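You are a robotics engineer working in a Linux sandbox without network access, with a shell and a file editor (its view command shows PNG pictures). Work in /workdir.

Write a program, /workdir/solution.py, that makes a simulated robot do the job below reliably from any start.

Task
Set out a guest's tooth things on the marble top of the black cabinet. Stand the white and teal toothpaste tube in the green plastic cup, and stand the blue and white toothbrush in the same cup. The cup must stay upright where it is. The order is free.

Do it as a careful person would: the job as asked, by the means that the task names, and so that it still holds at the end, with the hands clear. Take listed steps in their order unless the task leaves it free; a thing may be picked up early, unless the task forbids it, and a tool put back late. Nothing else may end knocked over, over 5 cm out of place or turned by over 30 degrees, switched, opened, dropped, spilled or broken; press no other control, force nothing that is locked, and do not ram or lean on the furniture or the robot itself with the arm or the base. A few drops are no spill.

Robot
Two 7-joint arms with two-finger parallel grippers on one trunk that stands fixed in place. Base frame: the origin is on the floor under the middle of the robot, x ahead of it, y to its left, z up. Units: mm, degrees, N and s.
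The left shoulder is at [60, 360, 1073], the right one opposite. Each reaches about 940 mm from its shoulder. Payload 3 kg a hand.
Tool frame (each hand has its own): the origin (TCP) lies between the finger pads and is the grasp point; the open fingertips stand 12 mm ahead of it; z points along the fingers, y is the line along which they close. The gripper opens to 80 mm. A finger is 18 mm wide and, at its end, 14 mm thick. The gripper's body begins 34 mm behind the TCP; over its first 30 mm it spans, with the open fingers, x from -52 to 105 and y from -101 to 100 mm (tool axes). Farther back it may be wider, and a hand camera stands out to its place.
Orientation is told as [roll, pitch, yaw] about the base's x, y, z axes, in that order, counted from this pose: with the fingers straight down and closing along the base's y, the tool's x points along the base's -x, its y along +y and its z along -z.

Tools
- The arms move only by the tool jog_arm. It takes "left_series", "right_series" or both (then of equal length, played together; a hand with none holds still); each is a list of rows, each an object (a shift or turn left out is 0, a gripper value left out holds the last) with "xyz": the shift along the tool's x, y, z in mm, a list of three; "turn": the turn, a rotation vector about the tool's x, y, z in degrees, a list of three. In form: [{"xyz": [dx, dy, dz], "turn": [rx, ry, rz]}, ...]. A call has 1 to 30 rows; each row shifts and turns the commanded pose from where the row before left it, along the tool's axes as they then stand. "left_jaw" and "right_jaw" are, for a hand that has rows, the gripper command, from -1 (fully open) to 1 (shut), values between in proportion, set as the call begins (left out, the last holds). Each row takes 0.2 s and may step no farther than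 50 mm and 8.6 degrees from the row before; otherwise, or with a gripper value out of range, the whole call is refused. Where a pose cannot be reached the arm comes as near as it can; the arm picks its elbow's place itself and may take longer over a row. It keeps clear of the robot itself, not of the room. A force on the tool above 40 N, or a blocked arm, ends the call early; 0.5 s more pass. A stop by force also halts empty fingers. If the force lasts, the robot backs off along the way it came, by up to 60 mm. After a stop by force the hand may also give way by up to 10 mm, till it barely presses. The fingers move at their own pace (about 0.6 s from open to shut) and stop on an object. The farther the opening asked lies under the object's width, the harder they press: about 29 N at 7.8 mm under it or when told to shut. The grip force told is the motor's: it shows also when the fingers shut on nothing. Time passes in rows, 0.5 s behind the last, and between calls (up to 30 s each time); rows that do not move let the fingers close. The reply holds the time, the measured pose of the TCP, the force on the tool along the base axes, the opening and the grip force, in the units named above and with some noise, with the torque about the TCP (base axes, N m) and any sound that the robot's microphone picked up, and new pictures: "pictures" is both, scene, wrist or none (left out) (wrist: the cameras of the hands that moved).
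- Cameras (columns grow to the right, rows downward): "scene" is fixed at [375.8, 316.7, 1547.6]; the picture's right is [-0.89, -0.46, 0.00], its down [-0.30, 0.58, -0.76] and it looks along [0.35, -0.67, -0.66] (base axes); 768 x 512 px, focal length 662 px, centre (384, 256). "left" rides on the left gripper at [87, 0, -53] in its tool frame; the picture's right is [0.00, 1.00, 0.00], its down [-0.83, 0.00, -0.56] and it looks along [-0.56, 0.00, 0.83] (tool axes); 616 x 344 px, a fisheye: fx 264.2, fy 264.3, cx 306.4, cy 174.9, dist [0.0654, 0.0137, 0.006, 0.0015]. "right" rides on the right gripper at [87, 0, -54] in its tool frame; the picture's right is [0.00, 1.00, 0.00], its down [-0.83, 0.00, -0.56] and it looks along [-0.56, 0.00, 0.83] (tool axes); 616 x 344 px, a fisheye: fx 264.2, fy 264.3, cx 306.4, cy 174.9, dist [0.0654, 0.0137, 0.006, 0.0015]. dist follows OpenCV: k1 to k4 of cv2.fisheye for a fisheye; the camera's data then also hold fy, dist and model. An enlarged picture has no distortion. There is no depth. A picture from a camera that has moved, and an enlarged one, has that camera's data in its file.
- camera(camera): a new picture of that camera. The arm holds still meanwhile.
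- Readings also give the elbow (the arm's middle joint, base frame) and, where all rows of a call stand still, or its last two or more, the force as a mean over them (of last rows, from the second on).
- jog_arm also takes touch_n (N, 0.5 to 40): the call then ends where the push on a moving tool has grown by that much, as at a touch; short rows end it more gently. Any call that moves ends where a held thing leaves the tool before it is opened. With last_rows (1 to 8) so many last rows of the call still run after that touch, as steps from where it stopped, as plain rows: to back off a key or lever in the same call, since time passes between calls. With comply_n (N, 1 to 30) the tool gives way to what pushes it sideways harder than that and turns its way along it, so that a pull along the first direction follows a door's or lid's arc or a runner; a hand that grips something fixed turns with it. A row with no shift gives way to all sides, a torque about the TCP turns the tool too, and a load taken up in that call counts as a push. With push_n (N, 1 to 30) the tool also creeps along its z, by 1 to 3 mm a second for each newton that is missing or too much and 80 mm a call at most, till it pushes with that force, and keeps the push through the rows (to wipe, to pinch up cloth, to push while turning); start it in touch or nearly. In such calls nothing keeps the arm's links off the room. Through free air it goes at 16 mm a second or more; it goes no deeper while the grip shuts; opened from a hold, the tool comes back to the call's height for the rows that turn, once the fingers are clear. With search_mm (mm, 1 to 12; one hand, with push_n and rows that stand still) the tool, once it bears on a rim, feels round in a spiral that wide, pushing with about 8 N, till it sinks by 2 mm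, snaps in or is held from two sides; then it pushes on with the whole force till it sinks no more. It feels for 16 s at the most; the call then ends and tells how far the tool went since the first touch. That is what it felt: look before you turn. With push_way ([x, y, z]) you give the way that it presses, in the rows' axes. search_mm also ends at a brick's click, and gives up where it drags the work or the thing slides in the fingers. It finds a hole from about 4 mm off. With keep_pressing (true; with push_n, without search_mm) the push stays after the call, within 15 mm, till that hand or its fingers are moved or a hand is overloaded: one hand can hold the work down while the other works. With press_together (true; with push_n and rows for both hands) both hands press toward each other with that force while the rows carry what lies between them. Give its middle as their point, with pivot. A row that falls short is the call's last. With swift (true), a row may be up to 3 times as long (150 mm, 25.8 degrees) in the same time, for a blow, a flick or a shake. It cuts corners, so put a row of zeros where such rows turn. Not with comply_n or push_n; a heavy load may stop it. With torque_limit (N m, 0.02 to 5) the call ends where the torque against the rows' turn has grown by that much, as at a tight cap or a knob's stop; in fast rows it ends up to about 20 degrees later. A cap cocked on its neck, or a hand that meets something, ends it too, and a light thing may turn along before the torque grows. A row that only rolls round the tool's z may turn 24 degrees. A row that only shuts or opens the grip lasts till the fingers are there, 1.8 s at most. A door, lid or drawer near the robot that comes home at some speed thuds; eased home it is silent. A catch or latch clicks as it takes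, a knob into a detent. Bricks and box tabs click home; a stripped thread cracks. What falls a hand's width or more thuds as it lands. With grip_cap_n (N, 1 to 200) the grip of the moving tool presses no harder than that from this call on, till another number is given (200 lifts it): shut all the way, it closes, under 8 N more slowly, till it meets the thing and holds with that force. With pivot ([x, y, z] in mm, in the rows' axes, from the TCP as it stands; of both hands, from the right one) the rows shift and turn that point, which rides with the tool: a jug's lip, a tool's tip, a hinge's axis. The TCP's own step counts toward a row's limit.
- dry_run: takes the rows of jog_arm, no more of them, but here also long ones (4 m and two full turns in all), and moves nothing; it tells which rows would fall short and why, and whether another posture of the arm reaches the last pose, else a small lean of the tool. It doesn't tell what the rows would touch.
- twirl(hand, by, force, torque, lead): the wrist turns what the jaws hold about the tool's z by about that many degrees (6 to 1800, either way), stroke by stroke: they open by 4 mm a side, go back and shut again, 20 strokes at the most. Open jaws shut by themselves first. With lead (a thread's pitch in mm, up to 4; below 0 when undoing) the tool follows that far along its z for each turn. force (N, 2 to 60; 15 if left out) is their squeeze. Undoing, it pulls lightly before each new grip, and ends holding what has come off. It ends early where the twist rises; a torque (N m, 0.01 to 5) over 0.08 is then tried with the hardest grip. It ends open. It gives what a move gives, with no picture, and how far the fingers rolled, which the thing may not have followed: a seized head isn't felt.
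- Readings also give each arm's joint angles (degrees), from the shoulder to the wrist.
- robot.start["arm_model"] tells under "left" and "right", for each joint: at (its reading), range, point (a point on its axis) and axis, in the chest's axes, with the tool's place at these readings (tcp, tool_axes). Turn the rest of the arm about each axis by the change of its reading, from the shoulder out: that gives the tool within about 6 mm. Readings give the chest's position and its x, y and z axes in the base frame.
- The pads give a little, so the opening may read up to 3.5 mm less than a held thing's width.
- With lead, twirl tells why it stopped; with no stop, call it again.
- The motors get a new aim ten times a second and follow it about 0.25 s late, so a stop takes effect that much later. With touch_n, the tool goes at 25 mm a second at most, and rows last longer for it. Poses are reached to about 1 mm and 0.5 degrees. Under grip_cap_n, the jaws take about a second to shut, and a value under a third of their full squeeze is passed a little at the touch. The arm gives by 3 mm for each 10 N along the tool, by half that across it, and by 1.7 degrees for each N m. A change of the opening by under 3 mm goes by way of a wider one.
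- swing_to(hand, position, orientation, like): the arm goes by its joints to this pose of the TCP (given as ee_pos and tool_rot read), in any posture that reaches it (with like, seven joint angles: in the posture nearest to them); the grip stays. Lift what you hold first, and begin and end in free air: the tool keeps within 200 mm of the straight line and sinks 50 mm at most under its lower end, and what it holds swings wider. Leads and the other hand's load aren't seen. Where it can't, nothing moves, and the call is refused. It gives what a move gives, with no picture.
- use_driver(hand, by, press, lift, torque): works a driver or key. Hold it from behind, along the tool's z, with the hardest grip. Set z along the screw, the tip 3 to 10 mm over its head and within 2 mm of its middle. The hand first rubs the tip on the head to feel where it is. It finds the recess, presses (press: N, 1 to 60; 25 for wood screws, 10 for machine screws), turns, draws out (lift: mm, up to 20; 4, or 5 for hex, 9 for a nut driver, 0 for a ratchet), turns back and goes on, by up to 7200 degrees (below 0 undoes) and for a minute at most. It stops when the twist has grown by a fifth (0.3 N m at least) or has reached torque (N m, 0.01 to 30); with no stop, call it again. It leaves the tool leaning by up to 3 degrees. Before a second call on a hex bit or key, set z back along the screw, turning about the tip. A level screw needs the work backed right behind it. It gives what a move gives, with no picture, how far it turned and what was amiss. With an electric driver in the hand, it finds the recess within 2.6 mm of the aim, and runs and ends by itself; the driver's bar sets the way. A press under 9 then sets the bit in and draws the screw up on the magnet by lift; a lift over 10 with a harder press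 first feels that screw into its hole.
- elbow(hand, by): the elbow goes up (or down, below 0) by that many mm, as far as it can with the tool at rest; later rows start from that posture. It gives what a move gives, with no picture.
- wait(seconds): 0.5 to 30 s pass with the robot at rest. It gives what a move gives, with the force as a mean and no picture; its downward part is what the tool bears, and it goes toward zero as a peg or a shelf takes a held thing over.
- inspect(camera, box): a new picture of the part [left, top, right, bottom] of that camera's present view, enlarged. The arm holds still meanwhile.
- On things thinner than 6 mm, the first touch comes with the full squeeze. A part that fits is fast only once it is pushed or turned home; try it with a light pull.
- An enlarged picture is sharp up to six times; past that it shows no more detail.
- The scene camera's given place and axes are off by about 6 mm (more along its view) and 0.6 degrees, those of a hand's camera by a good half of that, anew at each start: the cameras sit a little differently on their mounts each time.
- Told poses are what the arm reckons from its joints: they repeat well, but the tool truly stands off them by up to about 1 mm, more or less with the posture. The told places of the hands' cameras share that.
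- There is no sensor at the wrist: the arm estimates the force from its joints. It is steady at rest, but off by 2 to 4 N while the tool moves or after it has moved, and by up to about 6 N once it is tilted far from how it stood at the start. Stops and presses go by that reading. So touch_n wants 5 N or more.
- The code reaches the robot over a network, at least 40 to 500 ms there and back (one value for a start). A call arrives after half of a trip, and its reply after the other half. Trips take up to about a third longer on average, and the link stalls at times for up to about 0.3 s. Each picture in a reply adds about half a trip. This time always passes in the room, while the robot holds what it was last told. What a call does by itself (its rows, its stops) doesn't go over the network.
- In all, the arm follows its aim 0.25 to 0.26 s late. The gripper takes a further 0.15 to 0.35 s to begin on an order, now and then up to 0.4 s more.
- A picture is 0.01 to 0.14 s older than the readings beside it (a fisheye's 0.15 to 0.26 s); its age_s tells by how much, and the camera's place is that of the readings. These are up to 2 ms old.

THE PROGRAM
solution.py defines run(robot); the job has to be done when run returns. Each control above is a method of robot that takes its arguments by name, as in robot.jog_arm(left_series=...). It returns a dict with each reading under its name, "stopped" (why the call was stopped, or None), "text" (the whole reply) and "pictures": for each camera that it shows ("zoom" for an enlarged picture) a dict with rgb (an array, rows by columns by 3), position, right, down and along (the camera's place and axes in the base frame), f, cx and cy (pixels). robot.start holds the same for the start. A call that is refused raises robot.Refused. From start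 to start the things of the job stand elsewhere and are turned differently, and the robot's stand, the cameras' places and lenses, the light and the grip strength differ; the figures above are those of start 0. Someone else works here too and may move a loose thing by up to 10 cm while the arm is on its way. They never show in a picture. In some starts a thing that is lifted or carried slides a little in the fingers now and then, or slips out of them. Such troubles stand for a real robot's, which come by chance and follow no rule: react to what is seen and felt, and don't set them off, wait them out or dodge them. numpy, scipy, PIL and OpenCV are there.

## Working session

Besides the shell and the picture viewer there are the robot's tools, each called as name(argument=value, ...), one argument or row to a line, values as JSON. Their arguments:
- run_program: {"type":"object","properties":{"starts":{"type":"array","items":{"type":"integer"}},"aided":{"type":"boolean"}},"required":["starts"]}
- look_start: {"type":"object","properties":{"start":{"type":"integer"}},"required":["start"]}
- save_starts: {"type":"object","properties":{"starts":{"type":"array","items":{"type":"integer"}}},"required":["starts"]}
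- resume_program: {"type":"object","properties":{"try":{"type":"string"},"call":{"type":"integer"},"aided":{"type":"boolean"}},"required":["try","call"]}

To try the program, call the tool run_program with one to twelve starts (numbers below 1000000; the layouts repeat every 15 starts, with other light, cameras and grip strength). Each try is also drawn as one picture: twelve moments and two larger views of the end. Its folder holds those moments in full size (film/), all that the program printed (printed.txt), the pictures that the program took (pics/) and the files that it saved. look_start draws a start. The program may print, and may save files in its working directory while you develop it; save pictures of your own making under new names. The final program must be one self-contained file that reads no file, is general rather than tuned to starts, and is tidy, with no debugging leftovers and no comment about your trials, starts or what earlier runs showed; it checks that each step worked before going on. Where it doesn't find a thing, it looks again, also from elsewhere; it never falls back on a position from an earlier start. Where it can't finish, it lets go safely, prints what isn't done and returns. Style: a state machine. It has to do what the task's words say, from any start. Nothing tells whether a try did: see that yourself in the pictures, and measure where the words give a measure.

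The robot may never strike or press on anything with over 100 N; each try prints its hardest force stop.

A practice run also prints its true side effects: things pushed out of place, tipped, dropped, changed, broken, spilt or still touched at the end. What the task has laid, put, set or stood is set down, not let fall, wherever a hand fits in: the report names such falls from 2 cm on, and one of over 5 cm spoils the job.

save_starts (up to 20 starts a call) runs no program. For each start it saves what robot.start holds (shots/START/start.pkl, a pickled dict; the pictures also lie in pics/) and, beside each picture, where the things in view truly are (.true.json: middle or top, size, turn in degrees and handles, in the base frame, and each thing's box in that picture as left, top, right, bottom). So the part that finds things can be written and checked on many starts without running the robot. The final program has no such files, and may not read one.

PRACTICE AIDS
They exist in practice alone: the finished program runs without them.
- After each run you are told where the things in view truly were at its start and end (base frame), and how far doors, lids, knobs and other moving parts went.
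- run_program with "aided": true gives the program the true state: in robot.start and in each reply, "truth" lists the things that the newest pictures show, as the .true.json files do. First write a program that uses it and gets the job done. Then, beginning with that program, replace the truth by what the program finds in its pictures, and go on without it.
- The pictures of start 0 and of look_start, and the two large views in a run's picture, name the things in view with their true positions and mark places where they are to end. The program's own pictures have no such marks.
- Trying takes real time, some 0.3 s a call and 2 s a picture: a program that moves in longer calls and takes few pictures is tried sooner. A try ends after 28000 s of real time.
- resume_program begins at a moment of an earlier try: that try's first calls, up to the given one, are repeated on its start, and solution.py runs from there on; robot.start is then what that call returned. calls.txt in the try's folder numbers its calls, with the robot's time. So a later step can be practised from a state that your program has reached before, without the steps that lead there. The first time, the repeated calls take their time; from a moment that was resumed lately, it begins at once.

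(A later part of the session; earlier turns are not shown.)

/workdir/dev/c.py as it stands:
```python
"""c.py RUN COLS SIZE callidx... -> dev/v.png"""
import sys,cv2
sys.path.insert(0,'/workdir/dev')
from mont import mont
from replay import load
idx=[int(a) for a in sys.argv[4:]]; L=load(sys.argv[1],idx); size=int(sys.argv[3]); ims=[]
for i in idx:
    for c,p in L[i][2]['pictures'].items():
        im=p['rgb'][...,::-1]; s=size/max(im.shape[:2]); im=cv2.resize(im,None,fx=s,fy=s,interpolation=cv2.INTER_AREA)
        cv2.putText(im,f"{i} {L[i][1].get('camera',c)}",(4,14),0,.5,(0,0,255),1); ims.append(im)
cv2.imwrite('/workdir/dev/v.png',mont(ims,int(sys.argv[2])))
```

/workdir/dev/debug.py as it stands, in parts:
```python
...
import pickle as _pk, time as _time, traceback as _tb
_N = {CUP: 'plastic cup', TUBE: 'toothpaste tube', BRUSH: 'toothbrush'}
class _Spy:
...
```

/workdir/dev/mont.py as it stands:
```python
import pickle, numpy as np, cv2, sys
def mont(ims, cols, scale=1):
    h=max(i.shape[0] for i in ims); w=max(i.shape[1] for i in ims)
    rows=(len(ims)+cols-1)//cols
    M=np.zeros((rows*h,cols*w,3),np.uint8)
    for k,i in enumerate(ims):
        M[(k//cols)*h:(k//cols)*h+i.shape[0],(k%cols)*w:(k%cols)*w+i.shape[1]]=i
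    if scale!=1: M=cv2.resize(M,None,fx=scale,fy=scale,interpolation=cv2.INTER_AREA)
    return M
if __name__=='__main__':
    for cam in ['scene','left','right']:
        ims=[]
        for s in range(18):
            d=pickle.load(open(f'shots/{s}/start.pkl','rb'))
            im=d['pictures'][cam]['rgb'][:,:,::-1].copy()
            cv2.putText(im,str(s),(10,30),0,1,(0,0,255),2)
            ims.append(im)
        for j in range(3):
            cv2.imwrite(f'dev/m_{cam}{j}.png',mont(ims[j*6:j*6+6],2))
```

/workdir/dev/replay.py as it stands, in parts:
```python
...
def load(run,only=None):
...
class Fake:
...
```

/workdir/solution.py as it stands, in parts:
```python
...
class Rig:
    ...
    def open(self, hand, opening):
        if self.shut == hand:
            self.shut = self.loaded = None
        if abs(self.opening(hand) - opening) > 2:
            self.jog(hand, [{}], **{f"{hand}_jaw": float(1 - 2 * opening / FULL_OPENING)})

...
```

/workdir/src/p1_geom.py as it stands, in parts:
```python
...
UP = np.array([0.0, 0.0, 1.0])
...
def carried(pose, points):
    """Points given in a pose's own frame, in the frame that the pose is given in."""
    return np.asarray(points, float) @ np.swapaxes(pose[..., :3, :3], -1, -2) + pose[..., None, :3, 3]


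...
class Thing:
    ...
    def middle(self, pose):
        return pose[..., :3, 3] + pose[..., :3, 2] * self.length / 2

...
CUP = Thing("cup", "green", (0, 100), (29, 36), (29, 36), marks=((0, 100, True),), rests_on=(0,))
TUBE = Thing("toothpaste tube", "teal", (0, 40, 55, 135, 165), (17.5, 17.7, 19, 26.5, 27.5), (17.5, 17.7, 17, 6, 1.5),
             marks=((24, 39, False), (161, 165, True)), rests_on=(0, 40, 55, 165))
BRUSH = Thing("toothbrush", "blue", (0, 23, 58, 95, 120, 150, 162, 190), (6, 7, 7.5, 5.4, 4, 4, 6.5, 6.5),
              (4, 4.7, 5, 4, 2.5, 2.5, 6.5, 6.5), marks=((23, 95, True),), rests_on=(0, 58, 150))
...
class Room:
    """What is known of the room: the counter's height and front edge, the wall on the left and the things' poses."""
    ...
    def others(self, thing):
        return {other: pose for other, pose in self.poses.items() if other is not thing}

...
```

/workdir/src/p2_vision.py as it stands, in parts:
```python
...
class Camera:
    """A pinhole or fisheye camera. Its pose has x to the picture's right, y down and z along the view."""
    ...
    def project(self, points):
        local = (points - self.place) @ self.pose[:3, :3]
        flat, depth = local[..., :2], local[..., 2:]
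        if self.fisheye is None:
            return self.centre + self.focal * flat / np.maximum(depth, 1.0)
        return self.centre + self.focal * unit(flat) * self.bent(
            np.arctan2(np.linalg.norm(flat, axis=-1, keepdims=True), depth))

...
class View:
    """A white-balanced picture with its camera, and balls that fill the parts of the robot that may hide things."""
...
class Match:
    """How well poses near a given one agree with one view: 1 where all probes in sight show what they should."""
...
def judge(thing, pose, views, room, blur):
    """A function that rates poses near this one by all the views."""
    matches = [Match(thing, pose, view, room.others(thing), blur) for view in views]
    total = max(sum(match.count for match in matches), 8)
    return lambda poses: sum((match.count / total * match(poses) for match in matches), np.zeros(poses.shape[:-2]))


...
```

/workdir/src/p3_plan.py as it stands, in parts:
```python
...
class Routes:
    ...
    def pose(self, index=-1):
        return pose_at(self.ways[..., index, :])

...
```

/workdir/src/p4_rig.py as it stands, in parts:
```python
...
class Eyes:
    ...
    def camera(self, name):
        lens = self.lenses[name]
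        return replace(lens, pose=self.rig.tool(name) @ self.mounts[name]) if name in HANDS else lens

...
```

```bash
cd /workdir; cut -c1-220 runs/010_start12/printed.txt | head -120
```

```text
SURVEY  #0 t=0.0 cpu=0
    edge 473.0 wall 681.0 {'left': array([ 84.1,  -1.7, -59.1]), 'right': array([ 80.3,   3.5, -47. ])}
SEARCH  #5 t=5.1 cpu=1
    #9 identify 1v [0.14] cup None | true [523.0, 147.0, 910.0] yaw 144.0 tilt 0
    #10 identify 1v [] cup None | true [523.0, 147.0, 910.0] yaw 144.0 tilt 0
    #11 identify 1v [0.11] cup None | true [523.0, 147.0, 910.0] yaw 144.0 tilt 0
    #12 identify 1v [0.93] cup [525.4 144.2 910. ] yaw 135 slope 90.0 | err [ 2.4 -2.8  0. ] tyaw 144.0 ttilt 0
    #13 identify 1v [0.16] cup None | true [523.0, 147.0, 910.0] yaw 144.0 tilt 0
    #14 identify 1v [0.68@90 0.69@56 0.68@40 0.35@-8 0.40@22 0.44@70] toothpaste tube [ 618.4 -337.7  942.5] yaw 3 slope 90.0 | err [1.4 7.3 0.5] tyaw -177.0 ttilt 0
    #15 identify 1v [0.71@90 0.68@39 0.64@55 0.36@-8 0.44@23 0.39@70] toothpaste tube [ 618.2 -337.8  942.5] yaw 4 slope 90.0 | err [1.2 7.2 0.5] tyaw -177.0 ttilt 0
    #16 identify 1v [0.18@-8 0.15@-8 0.18@28 0.17@37 0.19@17 0.16@5] toothpaste tube None | true [617.0, -345.0, 942.0] yaw -177.0 tilt 0
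    #17 identify 1v [0.75@-8 0.75@-8 0.69@-0 0.74@23 0.33@90 0.37@53] toothpaste tube [ 744. -722.  873.] yaw 180 slope -8.0 | err [ 127. -377.  -69.] tyaw -177.0 ttilt 0
    #18 identify 1v [] toothbrush None | true [654.0, 358.0, 868.0] yaw -38.0 tilt 0
    #19 identify 1v [0.84/0.61@0 0.80/0.07@0 0.88/0.68@-7 0.85/0.06@8 0.83/0.48@50 0.87/0.66@-7] toothbrush [657.9 355.5 865. ] yaw -37 slope 0.0 | err [ 3.9 -2.5 -3. ] tyaw -38.0 ttilt 0
CHECK  #19 t=5.1 cpu=3
    #23 identify 1v [0.94 0.94] cup [525.7 145.6 910. ] yaw 151 slope 90.0 | err [ 2.7 -1.4  0. ] tyaw 144.0 ttilt 0
    #23 identify 1v [0.95 0.95] cup [525.9 148.6 910. ] yaw 135 slope 90.0 | err [2.9 1.6 0. ] tyaw 144.0 ttilt 0
    KF cup [525.5 146.9 910. ] yaw 135 slope 90.0 | err [ 2.5 -0.1  0. ] tyaw 144.0 ttilt 0 in cup: []
LOCATE  #23 t=17.4 cpu=4
    #26 identify 2v [0.79@90 0.95@88 0.75@75 0.70@28 0.81@45 0.74@80] toothpaste tube [ 622.  -350.6  942.5] yaw -175 slope 90.0 | err [ 5.  -5.6  0.5] tyaw -177.0 ttilt 0
PLAN  #26 t=23.1 cpu=5
    #29 identify 1v [0.92 0.92 0.67] cup [525.4 149.6 910. ] yaw 89 slope 90.0 | err [2.4 2.6 0. ] tyaw 144.0 ttilt 0
    #29 identify 1v [1.00] cup [525.8 132.2 910. ] yaw 135 slope 90.0 | err [  2.8 -14.8   0. ] tyaw 144.0 ttilt 0
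    right places_in_cup cost 2.8 width 10.5 level 140 grip [-0. -0.  5.] place [-0. -0. -0.] watch [  1. 303. 320.]
APPROACH  #29 t=30.3 cpu=8
    #30 right [599.3, -808.8, 1109.0] o 39.9 g 0.1 F [0.2, 2.6, 0.8]  
    #33 fit q 0.63 [0.88, 0.12] n [48, 24] moved 16.3 toothpaste tube [ 622.7 -334.3  942.5] yaw -176 slope 90.0 | err [ 5.7 10.7  0.5] tyaw -177.0 ttilt 0
APPROACH: the toothpaste tube is no longer where it was
RECOVER  #33 t=35.8 cpu=8
    true ([523.0, 147.0, 910.0], 144.0, 0) ([617.0, -345.0, 942.0], -177.0, 0) ([654.0, 358.0, 868.0], -38.0, 0)
LOCATE  #34 t=38.6 cpu=8
    #39 identify 2v [0.44@90 0.27@-8 0.32@71 0.22@-8 0.19@57 0.29@20] toothpaste tube None | true [617.0, -345.0, 942.0] yaw -177.0 tilt 0
SEARCH  #39 t=45.0 cpu=9
    #43 identify 1v [0.63@-8 0.72@35 0.73@49 0.68@90 0.52@21 0.39@-8] toothpaste tube [ 617.6 -337.7  942.5] yaw 4 slope 90.0 | err [0.6 7.3 0.5] tyaw -177.0 ttilt 0
    #44 identify 1v [0.65@-8 0.70@90 0.72@36 0.66@49 0.52@21 0.45@7] toothpaste tube [ 617.6 -337.7  942.5] yaw 4 slope 90.0 | err [0.6 7.3 0.5] tyaw -177.0 ttilt 0
    #45 identify 1v [0.17@-8 0.16@90 0.15@31 0.15@38 0.13@-8 0.15@27] toothpaste tube None | true [617.0, -345.0, 942.0] yaw -177.0 tilt 0
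    #46 identify 1v [0.83@90 0.89@88 0.39@57 0.28@-8 0.21@14 0.64@25] toothpaste tube [ 620.4 -347.5  942.5] yaw -177 slope 90.0 | err [ 3.4 -2.5  0.5] tyaw -177.0 ttilt 0
    #47 identify 1v [0.78@90 0.87@70 0.80@75 0.29@-8 0.62@21 0.60@21] toothpaste tube [ 620.4 -347.4  942.5] yaw -177 slope 90.0 | err [ 3.4 -2.4  0.5] tyaw -177.0 ttilt 0
    #48 identify 1v [0.79@90 0.26@90 0.86@88 0.38@58 0.35@-8 0.37@66] toothpaste tube [ 620.4 -347.5  942.5] yaw -176 slope 90.0 | err [ 3.4 -2.5  0.5] tyaw -177.0 ttilt 0
CHECK  #48 t=45.0 cpu=12
    #52 identify 1v [0.90 0.90] cup [525.5 145.7 910. ] yaw 135 slope 90.0 | err [ 2.5 -1.3  0. ] tyaw 144.0 ttilt 0
    #52 identify 1v [0.94 0.94] cup [526.7 149.  910. ] yaw -119 slope 90.0 | err [3.7 2.  0. ] tyaw 144.0 ttilt 0
    KF cup [526.3 147.6 910. ] yaw 135 slope 90.0 | err [3.3 0.6 0. ] tyaw 144.0 ttilt 0 in cup: []
LOCATE  #52 t=58.0 cpu=13
    #56 identify 2v [0.42@90 0.42@90 0.26@-8 0.32@-8 0.23@3 0.20@90] toothpaste tube None | true [617.0, -345.0, 942.0] yaw -177.0 tilt 0
SEARCH  #56 t=65.5 cpu=14
    #60 identify 1v [0.53@36 0.25@90 0.30@67 0.65@28 0.63@23 0.59@18] toothpaste tube [ 583.2 -456.2  920.6] yaw -157 slope 27.9 | err [ -33.8 -111.2  -21.4] tyaw -177.0 ttilt 0
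    #61 identify 1v [0.73@90 0.33@90 0.24@90 0.28@-8 0.32@67 0.27@55] toothpaste tube [ 619.3 -343.1  942.5] yaw -177 slope 90.0 | err [2.3 1.9 0.5] tyaw -177.0 ttilt 0
    #62 identify 1v [0.80@-8 0.76@90 0.85@4 0.90@71 0.80@58 0.87@11] toothpaste tube [ 707.  -392.1  873. ] yaw -137 slope -8.0 | err [ 90.  -47.1 -69. ] tyaw -177.0 ttilt 0
    #63 identify 1v [0.76@90 0.26@-8 0.46@57 0.47@69 0.39@43 0.35@29] toothpaste tube [ 621.2 -349.6  942.5] yaw -176 slope 90.0 | err [ 4.2 -4.6  0.5] tyaw -177.0 ttilt 0
    #64 identify 1v [0.70@90 0.53@35 0.56@25 0.54@44 0.51@54 0.48@56] toothpaste tube [ 621.  -349.5  942.5] yaw -175 slope 90.0 | err [ 4.  -4.5  0.5] tyaw -177.0 ttilt 0
    #65 identify 1v [0.71@90 0.53@53 0.34@90 0.51@55 0.29@-8 0.43@43] toothpaste tube [ 621.3 -349.6  942.5] yaw -176 slope 90.0 | err [ 4.3 -4.6  0.5] tyaw -177.0 ttilt 0
CHECK  #65 t=65.5 cpu=16
    #69 identify 1v [0.90 0.90] cup [525.9 146.1 910. ] yaw 135 slope 90.0 | err [ 2.9 -0.9  0. ] tyaw 144.0 ttilt 0
    #69 identify 1v [0.95 0.95] cup [526.4 146.7 910. ] yaw 135 slope 90.0 | err [ 3.4 -0.3  0. ] tyaw 144.0 ttilt 0
    KF cup [526.2 147.1 910. ] yaw 135 slope 90.0 | err [3.2 0.1 0. ] tyaw 144.0 ttilt 0 in cup: []
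LOCATE  #69 t=78.4 cpu=17
    #73 identify 2v [0.55@-8 0.44@90 0.44@90 0.48@0 0.32@-8 0.40@65] toothpaste tube [724.3 -60.4 873. ] yaw -0 slope -8.0 | err [107.3 284.6 -69. ] tyaw -177.0 ttilt 0
PLAN  #73 t=86.3 cpu=18
    #76 identify 1v [0.91 0.91] cup [525.6 145.6 910. ] yaw 135 slope 90.0 | err [ 2.6 -1.4  0. ] tyaw 144.0 ttilt 0
    #76 identify 1v [1.00] cup [524.9 147.  910. ] yaw 135 slope 90.0 | err [ 1.9 -0.   0. ] tyaw 144.0 ttilt 0
    right places_in_cup cost 7.3 width 53.3 level 139 grip [ 0. -0. 90.] place [ 98.  -0. -90.] watch [-203.   54.  330.]
APPROACH  #76 t=92.7 cpu=21
    #79 fit q 0.00 [0.0, 0.0] n [48, 48] moved 0.0 toothpaste tube [724.3 -60.4 873. ] yaw -0 slope -8.0 | err [107.3 284.6 -69. ] tyaw -177.0 ttilt 0
APPROACH: the toothpaste tube is no longer where it was
RECOVER  #79 t=96.7 cpu=21
    true ([523.0, 147.0, 910.0], 144.0, 0) ([617.0, -345.0, 942.0], -177.0, 0) ([654.0, 358.0, 868.0], -38.0, 0)
LOCATE  #81 t=101.2 cpu=21
    #85 identify 2v [0.22@90 0.19@90 0.18@57 0.19@55 0.16@63 0.21@68] toothpaste tube None | true [617.0, -345.0, 942.0] yaw -177.0 tilt 0
SEARCH  #85 t=105.6 cpu=22
    #89 identify 1v [0.69@90 0.69@56 0.68@41 0.51@-8 0.40@21 0.44@70] toothpaste tube [ 618.5 -337.7  942.5] yaw 3 slope 90.0 | err [1.5 7.3 0.5] tyaw -177.0 ttilt 0
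    #90 identify 1v [0.71@90 0.69@40 0.63@55 0.42@-8 0.44@22 0.39@70] toothpaste tube [ 618.3 -337.8  942.5] yaw 4 slope 90.0 | err [1.3 7.2 0.5] tyaw -177.0 ttilt 0
    #91 identify 1v [0.62@56 0.59@44 0.17@-8 0.30@71 0.14@-8 0.32@11] toothpaste tube None | true [617.0, -345.0, 942.0] yaw -177.0 tilt 0
    #92 identify 1v [0.41@-8 0.55@-8 0.69@51 0.64@62 0.62@20 0.76@39] toothpaste tube [ 655.3 -213.   923. ] yaw -71 slope 38.7 | err [ 38.3 132.  -19. ] tyaw -177.0 ttilt 0
CHECK  #92 t=105.6 cpu=23
    #96 identify 1v [0.93 0.93] cup [525.7 145.9 910. ] yaw 135 slope 90.0 | err [ 2.7 -1.1  0. ] tyaw 144.0 ttilt 0
    #96 identify 1v [0.95 0.95] cup [527.  147.3 910. ] yaw 135 slope 90.0 | err [4.  0.3 0. ] tyaw 144.0 ttilt 0
    KF cup [526.2 146.7 910. ] yaw 135 slope 90.0 | err [ 3.2 -0.3  0. ] tyaw 144.0 ttilt 0 in cup: []
LOCATE  #96 t=114.8 cpu=24
    #100 identify 2v [0.41@90 0.41@90 0.36@90 0.27@53 0.26@90 0.35@73] toothpaste tube None | true [617.0, -345.0, 942.0] yaw -177.0 tilt 0
SEARCH  #100 t=122.5 cpu=25
    #104 identify 1v [0.58@-8 0.54@43 0.58@8 0.52@53 0.64@28 0.55@57] toothpaste tube [ 680.8 -159.9  873. ] yaw 4 slope -8.0 | err [ 63.8 185.1 -69. ] tyaw -177.0 ttilt 0
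    #105 identify 1v [0.31@90 0.54@90 0.30@90 0.35@75 0.25@60 0.22@52] toothpaste tube [ 618.8 -343.7  942.5] yaw -176 slope 90.0 | err [1.8 1.3 0.5] tyaw -177.0 ttilt 0
    #106 identify 1v [0.70@-8 0.91@4 0.91@14 0.51@90 0.23@90 0.61@71] toothpaste tube [ 537.2 -288.7  905.1] yaw 37 slope 14.0 | err [-79.8  56.3 -36.9] tyaw -177.0 ttilt 0
    #107 identify 1v [0.76@90 0.89@89 0.24@-8 0.81@82 0.84@86 0.37@44] toothpaste tube [ 622.4 -350.3  942.5] yaw -176 slope 90.0 | err [ 5.4 -5.3  0.5] tyaw -177.0 ttilt 0
    #108 identify 1v [0.85@90 0.93@73 0.89@68 0.49@35 0.47@44 0.38@21] toothpaste tube [ 623.6 -351.2  942.5] yaw -176 slope 90.0 | err [ 6.6 -6.2  0.5] tyaw -177.0 ttilt 0
    #109 identify 1v [0.72@90 0.51@55 0.55@43 0.29@90 0.47@60 0.87@89] toothpaste tube [ 622.4 -350.3  942.5] yaw -176 slope 90.0 | err [ 5.4 -5.3  0.5] tyaw -177.0 ttilt 0
CHECK  #109 t=122.5 cpu=27
    #113 identify 1v [0.90 0.90 0.61] cup [525.9 145.3 910. ] yaw 135 slope 90.0 | err [ 2.9 -1.7  0. ] tyaw 144.0 ttilt 0
    #113 identify 1v [0.97 0.97] cup [525.1 148.1 910. ] yaw 135 slope 90.0 | err [2.1 1.1 0. ] tyaw 144.0 ttilt 0
    KF cup [525.9 146.6 910. ] yaw 135 slope 90.0 | err [ 2.9 -0.4  0. ] tyaw 144.0 ttilt 0 in cup: []
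LOCATE  #113 t=135.0 cpu=28
    #117 identify 2v [0.42@90 0.34@23 0.35@38 0.25@-8 0.28@90 0.29@53] toothpaste tube None | true [617.0, -345.0, 942.0] yaw -177.0 tilt 0
SEARCH  #117 t=142.8 cpu=29
    #121 identify 1v [0.66@-8 0.71@34 0.70@42 0.61@27 0.41@6 0.68@62] toothpaste tube [ 677.6 -160.5  873. ] yaw 4 slope -8.0 | err [ 60.6 184.5 -69. ] tyaw -177.0 ttilt 0
    #122 identify 1v [0.36@23 0.35@39 0.29@90 0.32@51 0.32@69 0.33@55] toothpaste tube None | true [617.0, -345.0, 942.0] yaw -177.0 tilt 0
    #123 identify 1v [0.79@90 0.89@88 0.46@-8 0.29@-8 0.40@57 0.70@29] toothpaste tube [ 620.7 -349.   942.5] yaw -177 slope 90.0 | err [ 3.7 -4.   0.5] tyaw -177.0 ttilt 0
    #124 identify 1v [0.75@90 0.80@59 0.66@74 0.57@33 0.59@25 0.53@42] toothpaste tube [ 620.7 -349.   942.5] yaw -177 slope 90.0 | err [ 3.7 -4.   0.5] tyaw -177.0 ttilt 0
    #125 identify 1v [0.76@90 0.47@50 0.38@65 0.49@-8 0.85@88 0.25@-8] toothpaste tube [ 620.6 -349.   942.5] yaw -177 slope 90.0 | err [ 3.6 -4.   0.5] tyaw -177.0 ttilt 0
CHECK  #125 t=142.8 cpu=31
    #129 identify 1v [0.90 0.90] cup [525.8 145.9 910. ] yaw 150 slope 90.0 | err [ 2.8 -1.1  0. ] tyaw 144.0 ttilt 0
    #129 identify 1v [0.96 0.96] cup [525.6 147.5 910. ] yaw -119 slope 90.0 | err [2.6 0.5 0. ] tyaw 144.0 ttilt 0
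    KF cup [525.9 146.7 910. ] yaw 135 slope 90.0 | err [ 2.9 -0.3  0. ] tyaw 144.0 ttilt 0 in cup: []
LOCATE  #129 t=154.2 cpu=32
    #133 identify 2v [0.43@90 0.43@90 0.26@-8 0.33@-8 0.23@4 0.20@90] toothpaste tube None | true [617.0, -345.0, 942.0] yaw -177.0 tilt 0
SEARCH  #133 t=161.9 cpu=33
    #137 identify 1v [0.37@66 0.49@28 0.38@41 0.43@90 0.55@21 0.00@70] toothpaste tube None | true [617.0, -345.0, 942.0] yaw -177.0 tilt 0
    #138 identify 1v [0.74@90 0.33@90 0.22@90 0.28@-8 0.32@67 0.27@56] toothpaste tube [ 618.6 -343.5  942.5] yaw -177 slope 90.0 | err [1.6 1.5 0.5] tyaw -177.0 ttilt 0
    #139 identify 1v [0.76@-8 0.73@90 0.86@5 0.90@71 0.77@57 0.84@18] toothpaste tube [ 705.8 -392.6  873. ] yaw -137 slope -8.0 | err [ 88.8 -47.6 -69. ] tyaw -177.0 ttilt 0
    #140 identify 1v [0.76@90 0.34@-8 0.46@57 0.47@69 0.39@43 0.35@29] toothpaste tube [ 620.9 -348.9  942.5] yaw -176 slope 90.0 | err [ 3.9 -3.9  0.5] tyaw -177.0 ttilt 0
    #141 identify 1v [0.71@90 0.57@34 0.56@27 0.54@43 0.51@53 0.48@59] toothpaste tube [ 621.1 -348.8  942.5] yaw -176 slope 90.0 | err [ 4.1 -3.8  0.5] tyaw -177.0 ttilt 0
    #142 identify 1v [0.72@90 0.52@54 0.31@90 0.29@-8 0.49@59 0.42@43] toothpaste tube [ 621.1 -348.8  942.5] yaw -176 slope 90.0 | err [ 4.1 -3.8  0.5] tyaw -177.0 ttilt 0
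CHECK  #142 t=161.9 cpu=35
    #146 identify 1v [0.90 0.90] cup [526.  145.5 910. ] yaw 135 slope 90.0 | err [ 3.  -1.5  0. ] tyaw 144.0 ttilt 0
    #146 identify 1v [0.96 0.96] cup [526.2 146.4 910. ] yaw 135 slope 90.0 | err [ 3.2 -0.6  0. ] tyaw 144.0 ttilt 0
    KF cup [525.9 146.5 910. ] yaw 135 slope 90.0 | err [ 2.9 -0.5  0. ] tyaw 144.0 ttilt 0 in cup: []
LOCATE  #146 t=174.7 cpu=36
    #150 identify 2v [0.54@-8 0.47@90 0.47@90 0.48@-0 0.31@-8 0.42@67] toothpaste tube [726.8 -58.3 873. ] yaw -1 slope -8.0 | err [109.8 286.7 -69. ] tyaw -177.0 ttilt 0
PLAN  #150 t=182.6 cpu=37
    #153 identify 1v [0.91 0.91] cup [525.3 145.7 910. ] yaw 165 slope 90.0 | err [ 2.3 -1.3  0. ] tyaw 144.0 ttilt 0
```

```bash
cd /workdir; python3 dev/c.py 010_start12 3 400 17 18 28 29 23 24; ls runs
```

```text
002_start3
003_start0
004_start6
005_start21
005_start36
005_start51
005_start66
005_start81
005_start96
008_start0
009_start1
009_start2
009_start3
009_start4
009_start5
009_start6
009_start7
010_start10
010_start11
010_start12
010_start13
010_start14
010_start2
010_start6
010_start7
010_start8
010_start9
```

View /workdir/dev/v.png

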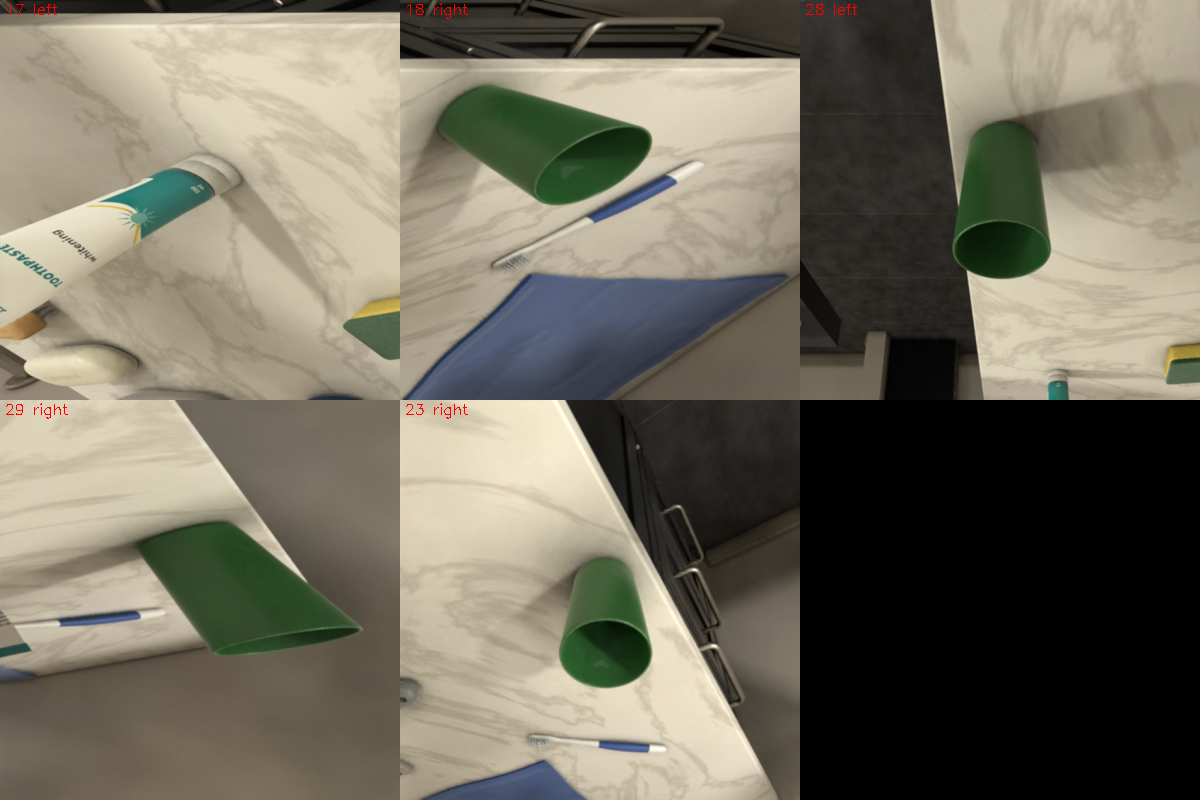

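```bash
cd /workdir; cp solution.py dev/sol_010.py; cat > dev/harvest.py <<'E'
"""harvest.py SOLFILE RUN... : replay and store the inputs of every top-level vision call in dev/cases/RUN.pkl"""
import sys,pickle,os,io,contextlib,copy
sys.path.insert(0,'/workdir/dev')
from replay import load,Fake
os.makedirs('/workdir/dev/cases',exist_ok=True)
for run_ in sys.argv[2:]:
    L=load(run_); G={'__name__':'__main__'}; exec(open(sys.argv[1]).read(),G)
    files={id(p['rgb']):p['file'] for n,k,r in L for p in r['pictures'].values()}
    V=G['View']; init=V.__init__
    def vinit(s,rgb,*a,**k): init(s,rgb,*a,**k); s.file=files[id(rgb)]; s.name=G['_S'].log[-1][1].get('camera')
    V.__init__=vinit
    cases=[]; depth=[0]
    def pack(v): return dict(file=v.file,name=v.name,cam=copy.deepcopy(vars(v.camera)),screens=v.screens)
    def wrap(name):
        f=G[name]
        def g(*a,**k):
            if depth[0]: return f(*a,**k)
            b=[]
            for x in a:
                if isinstance(x,G['Thing']): b.append(('thing',x.name))
                elif isinstance(x,G['Room']): b.append(('room',dict(edge=x.edge,wall=x.wall,poses={t.name:p.copy() for t,p in x.poses.items()})))
                elif isinstance(x,list) and all(isinstance(v,V) for v in x): b.append(('views',[pack(v) for v in x]))
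                elif isinstance(x,V): b.append(('view',pack(x)))
                else: b.append(('raw',copy.deepcopy(x)))
            fr=sys._getframe(1)
            while fr.f_code.co_name.startswith('<'): fr=fr.f_back
            depth[0]=1
            try: r=f(*a,**k)
            finally: depth[0]=0
            cases.append(dict(run=run_,call=len(G['_S'].log)-1,fn=name,by=fr.f_code.co_name,args=b,kw=copy.deepcopy(k),old=copy.deepcopy(r),truth=copy.deepcopy(G['_S'].truth)))
            return r
        G[name]=g
    for n in ('fit','identify','tube_in_cup','blue_in_cup'): wrap(n)
    out=io.StringIO()
    with contextlib.redirect_stdout(out):
        try: G['run'](Fake(L))
        except SystemExit: pass
    print(run_,len(cases),'DIVERGED' in out.getvalue(),flush=True)
    pickle.dump(cases,open(f'/workdir/dev/cases/{run_}.pkl','wb'))
E
export OMP_NUM_THREADS=1 OPENBLAS_NUM_THREADS=1
(python3 dev/harvest.py dev/sol_010.py 010_start10 010_start11 010_start12 010_start13 010_start14 &
python3 dev/harvest.py dev/sol_010.py 010_start2 010_start6 010_start7 010_start8 010_start9; wait)
```

```text
010_start10 44 False
010_start11 41 False
010_start2 115 False
010_start6 48 False
010_start12 111 False
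010_start7 48 False
010_start13 51 False
010_start8 39 False
010_start14 51 False
010_start9 48 False
```

```bash
cd /workdir; ls -la dev/cases; grep -n "def in_sight" -A8 src/p2_vision.py
```

```text
total 4104
drwxr-xr-x 2 agent agent   4096 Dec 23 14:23 .
drwxr-xr-x 3 agent agent   4096 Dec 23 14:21 ..
-rw-r--r-- 1 agent agent 293396 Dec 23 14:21 010_start10.pkl
-rw-r--r-- 1 agent agent 312843 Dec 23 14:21 010_start11.pkl
-rw-r--r-- 1 agent agent 801966 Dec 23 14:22 010_start12.pkl
-rw-r--r-- 1 agent agent 324082 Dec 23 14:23 010_start13.pkl
-rw-r--r-- 1 agent agent 328059 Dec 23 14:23 010_start14.pkl
-rw-r--r-- 1 agent agent 815966 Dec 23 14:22 010_start2.pkl
-rw-r--r-- 1 agent agent 313555 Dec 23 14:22 010_start6.pkl
-rw-r--r-- 1 agent agent 341841 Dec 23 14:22 010_start7.pkl
-rw-r--r-- 1 agent agent 282871 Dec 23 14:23 010_start8.pkl
-rw-r--r-- 1 agent agent 355169 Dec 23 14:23 010_start9.pkl
87:def in_sight(place, points, screens, others):
88-    """Which points are hidden from a place neither by balls (centres, radii) nor by the other things."""
89-    centres, radii = screens
90-    rays = points - place
91-    along = np.clip(rays @ (centres - place).T / np.sum(rays ** 2, axis=1)[:, None], 0, 1)
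92-    free = np.all(np.linalg.norm(along[..., None] * rays[:, None] + place - centres, axis=2) > radii, axis=1)
93-    sight = points[:, None] - unit(rays)[:, None] * np.arange(0, 240, 3.0)[:, None]
94-    for thing, pose in others.items():
95-        blocked = thing.distance(pose, sight) < 0
```

```bash
cd /workdir; cat > dev/cases.py <<'E'
import sys,pickle,glob,cv2,numpy as np,time
sys.path.insert(0,'/workdir/dev')
from mont import mont
exec(open('/workdir/src/p1_geom.py').read()+open('/workdir/src/p2_vision.py').read())
TH={t.name:t for t in (CUP,TUBE,BRUSH)}; TN={'cup':'plastic cup','toothpaste tube':'toothpaste tube','toothbrush':'toothbrush'}
def allcases(pat='*'):
    return [c for f in sorted(glob.glob(f'/workdir/dev/cases/{pat}.pkl')) for c in pickle.load(open(f,'rb'))]
def mkview(d):
    rgb=cv2.imread(d['file'])[...,::-1].copy(); v=View(rgb,Camera(**d['cam']),d['screens']); v.rgb=rgb; v.name=d['name']; return v
def thing_of(c):
    return next((TH[x] for k,x in c['args'] if k=='thing'),TUBE if c['fn']=='tube_in_cup' else BRUSH)
def unpack(c):
    a=[]
    for k,x in c['args']:
        a.append(TH[x] if k=='thing' else Room(edge=x['edge'],wall=x['wall'],poses={TH[n]:p.copy() for n,p in x['poses'].items()}) if k=='room' else [mkview(d) for d in x] if k=='views' else mkview(x) if k=='view' else x)
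    return a
def err(c,thing,pose):
    t=c['truth'].get(TN[thing.name])
    return None if pose is None or t is None else thing.middle(pose)-t['centre']+(3*UP if thing is BRUSH and abs(pose[2,2])<.3 else 0)
def overlay(thing,pose,v,room,label='',size=400):
    im=v.rgb[...,::-1].copy(); s=size/max(im.shape[:2]); im=cv2.resize(im,None,fx=s,fy=s,interpolation=cv2.INTER_AREA)
    if pose is not None:
        m=Match(thing,pose,v,room.others(thing),.7)
        for p,w in zip(v.camera.project(carried(pose,m.points)),m.weights):
            cv2.circle(im,tuple(np.int32(((p+.5)*s-.5)*8)),8,(0,0,255) if w>0 else (255,0,255),-1,cv2.LINE_AA,3)
    cv2.putText(im,label+' '+v.name,(4,14),0,.45,(0,0,255),1); return im
E
cat > dev/t1.py <<'E'
from cases import *
ims=[]
for c in allcases():
    if thing_of(c) is TUBE and c['fn']=='fit':
        a=unpack(c); p,q=c['old']; per=[round(float(judge(TUBE,p,[v],a[3],.7)(p)),2) for v in a[2]]
        print(c['run'],c['call'],c['by'],round(q,2),per,err(c,TUBE,p).round(1))
        if q<.55 and q>0.1:
            for v,x in zip(a[2],per): ims.append(overlay(TUBE,p,v,a[3],f"{c['run'][4:]} {c['call']} {c['by']} {x}"))
print(len(ims))
cv2.imwrite('/workdir/dev/v.png',mont(ims[:16],4))
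E
cd dev; python3 t1.py | awk '$4<0.62'
```

```text
010_start10 38 follow_up 0.61 [0.75, 0.33] [-0.1  0.   0.5]
010_start10 42 follow_up 0.53 [0.71, 0.34] [-0.   0.9  0.5]
010_start10 46 in_hand 0.61 [0.9, 0.37] [-0.7  0.3 -0.4]
010_start11 40 follow_up 0.5 [0.73, 0.35] [-0.5 -0.6  0.5]
010_start11 44 in_hand 0.59 [0.78, 0.43] [-0.3 -0.7 -0.5]
010_start11 48 in_hand 0.59 [0.77, 0.45] [-0.  -0.4 -1.1]
010_start12 79 follow_up 0.0 [0.0, 0.0] [107.3 284.6 -69. ]
010_start12 156 follow_up 0.0 [0.0, 0.0] [109.8 286.7 -69. ]
010_start13 42 follow_up 0.49 [0.71, 0.29] [0.7 1.7 0.5]
010_start13 46 in_hand 0.57 [0.81, 0.37] [ 0.6 -0.1 -1.6]
010_start13 51 in_hand 0.49 [0.6, 0.4] [ 0.6 -0.6 -0.8]
010_start14 37 follow_up 0.59 [0.76, 0.25] [0.7 1.6 0.5]
010_start14 41 follow_up 0.46 [0.6, 0.35] [-0.   0.7  0.5]
010_start14 45 in_hand 0.55 [0.74, 0.4] [ 0.1  0.9 -0.9]
010_start14 50 in_hand 0.43 [0.54, 0.34] [-2.7 -0.5 -2.8]
010_start14 55 in_hand 0.48 [0.55, 0.43] [-3.5 -0.7 -1.1]
010_start2 37 follow_up 0.48 [0.21, 0.62] [ 2.1 -1.3  0.5]
010_start2 41 follow_up 0.4 [0.28, 0.52] [ 1.1 -0.5  0.5]
010_start2 79 follow_up 0.55 [0.68, 0.35] [0.4 3.4 2. ]
010_start2 114 follow_up 0.52 [0.74, 0.31] [-0.4  0.8  0.5]
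010_start2 148 follow_up 0.53 [0.73, 0.19] [ 0.5 -0.5  0.5]
010_start2 152 follow_up 0.52 [0.74, 0.31] [0.6 0.5 0.5]
010_start2 190 follow_up 0.52 [0.73, 0.32] [-0.2  0.3  0.5]
010_start2 228 follow_up 0.53 [0.74, 0.33] [ 0.3 -0.2  0.5]
010_start2 232 in_hand 0.55 [0.8, 0.34] [-0.5 -0.3 -0.5]
010_start2 236 in_hand 0.56 [0.73, 0.42] [ 0.1  0.8 -1.3]
010_start6 38 follow_up 0.55 [0.68, 0.3] [-0.9  0.4  0.5]
010_start6 42 follow_up 0.39 [0.5, 0.29] [-1.   0.7  0.5]
010_start7 38 follow_up 0.41 [0.4, 0.43] [ 0.3 -0.8  0.5]
010_start7 42 follow_up 0.38 [0.41, 0.36] [0.9 1.6 0.5]
010_start7 46 in_hand 0.58 [0.81, 0.41] [ 0.4  1.  -0.9]
010_start7 50 in_hand 0.57 [0.76, 0.42] [ 1.5  1.7 -1.2]
010_start8 35 follow_up 0.59 [0.68, 0.42] [0.5 2.4 0.5]
010_start9 41 follow_up 0.53 [0.71, 0.37] [-1.7  0.2  0.5]
010_start9 45 in_hand 0.6 [0.83, 0.41] [-1.6 -0.1 -1.3]
010_start9 50 in_hand 0.57 [0.73, 0.44] [ 0.2 -1.1 -1. ]
38
```

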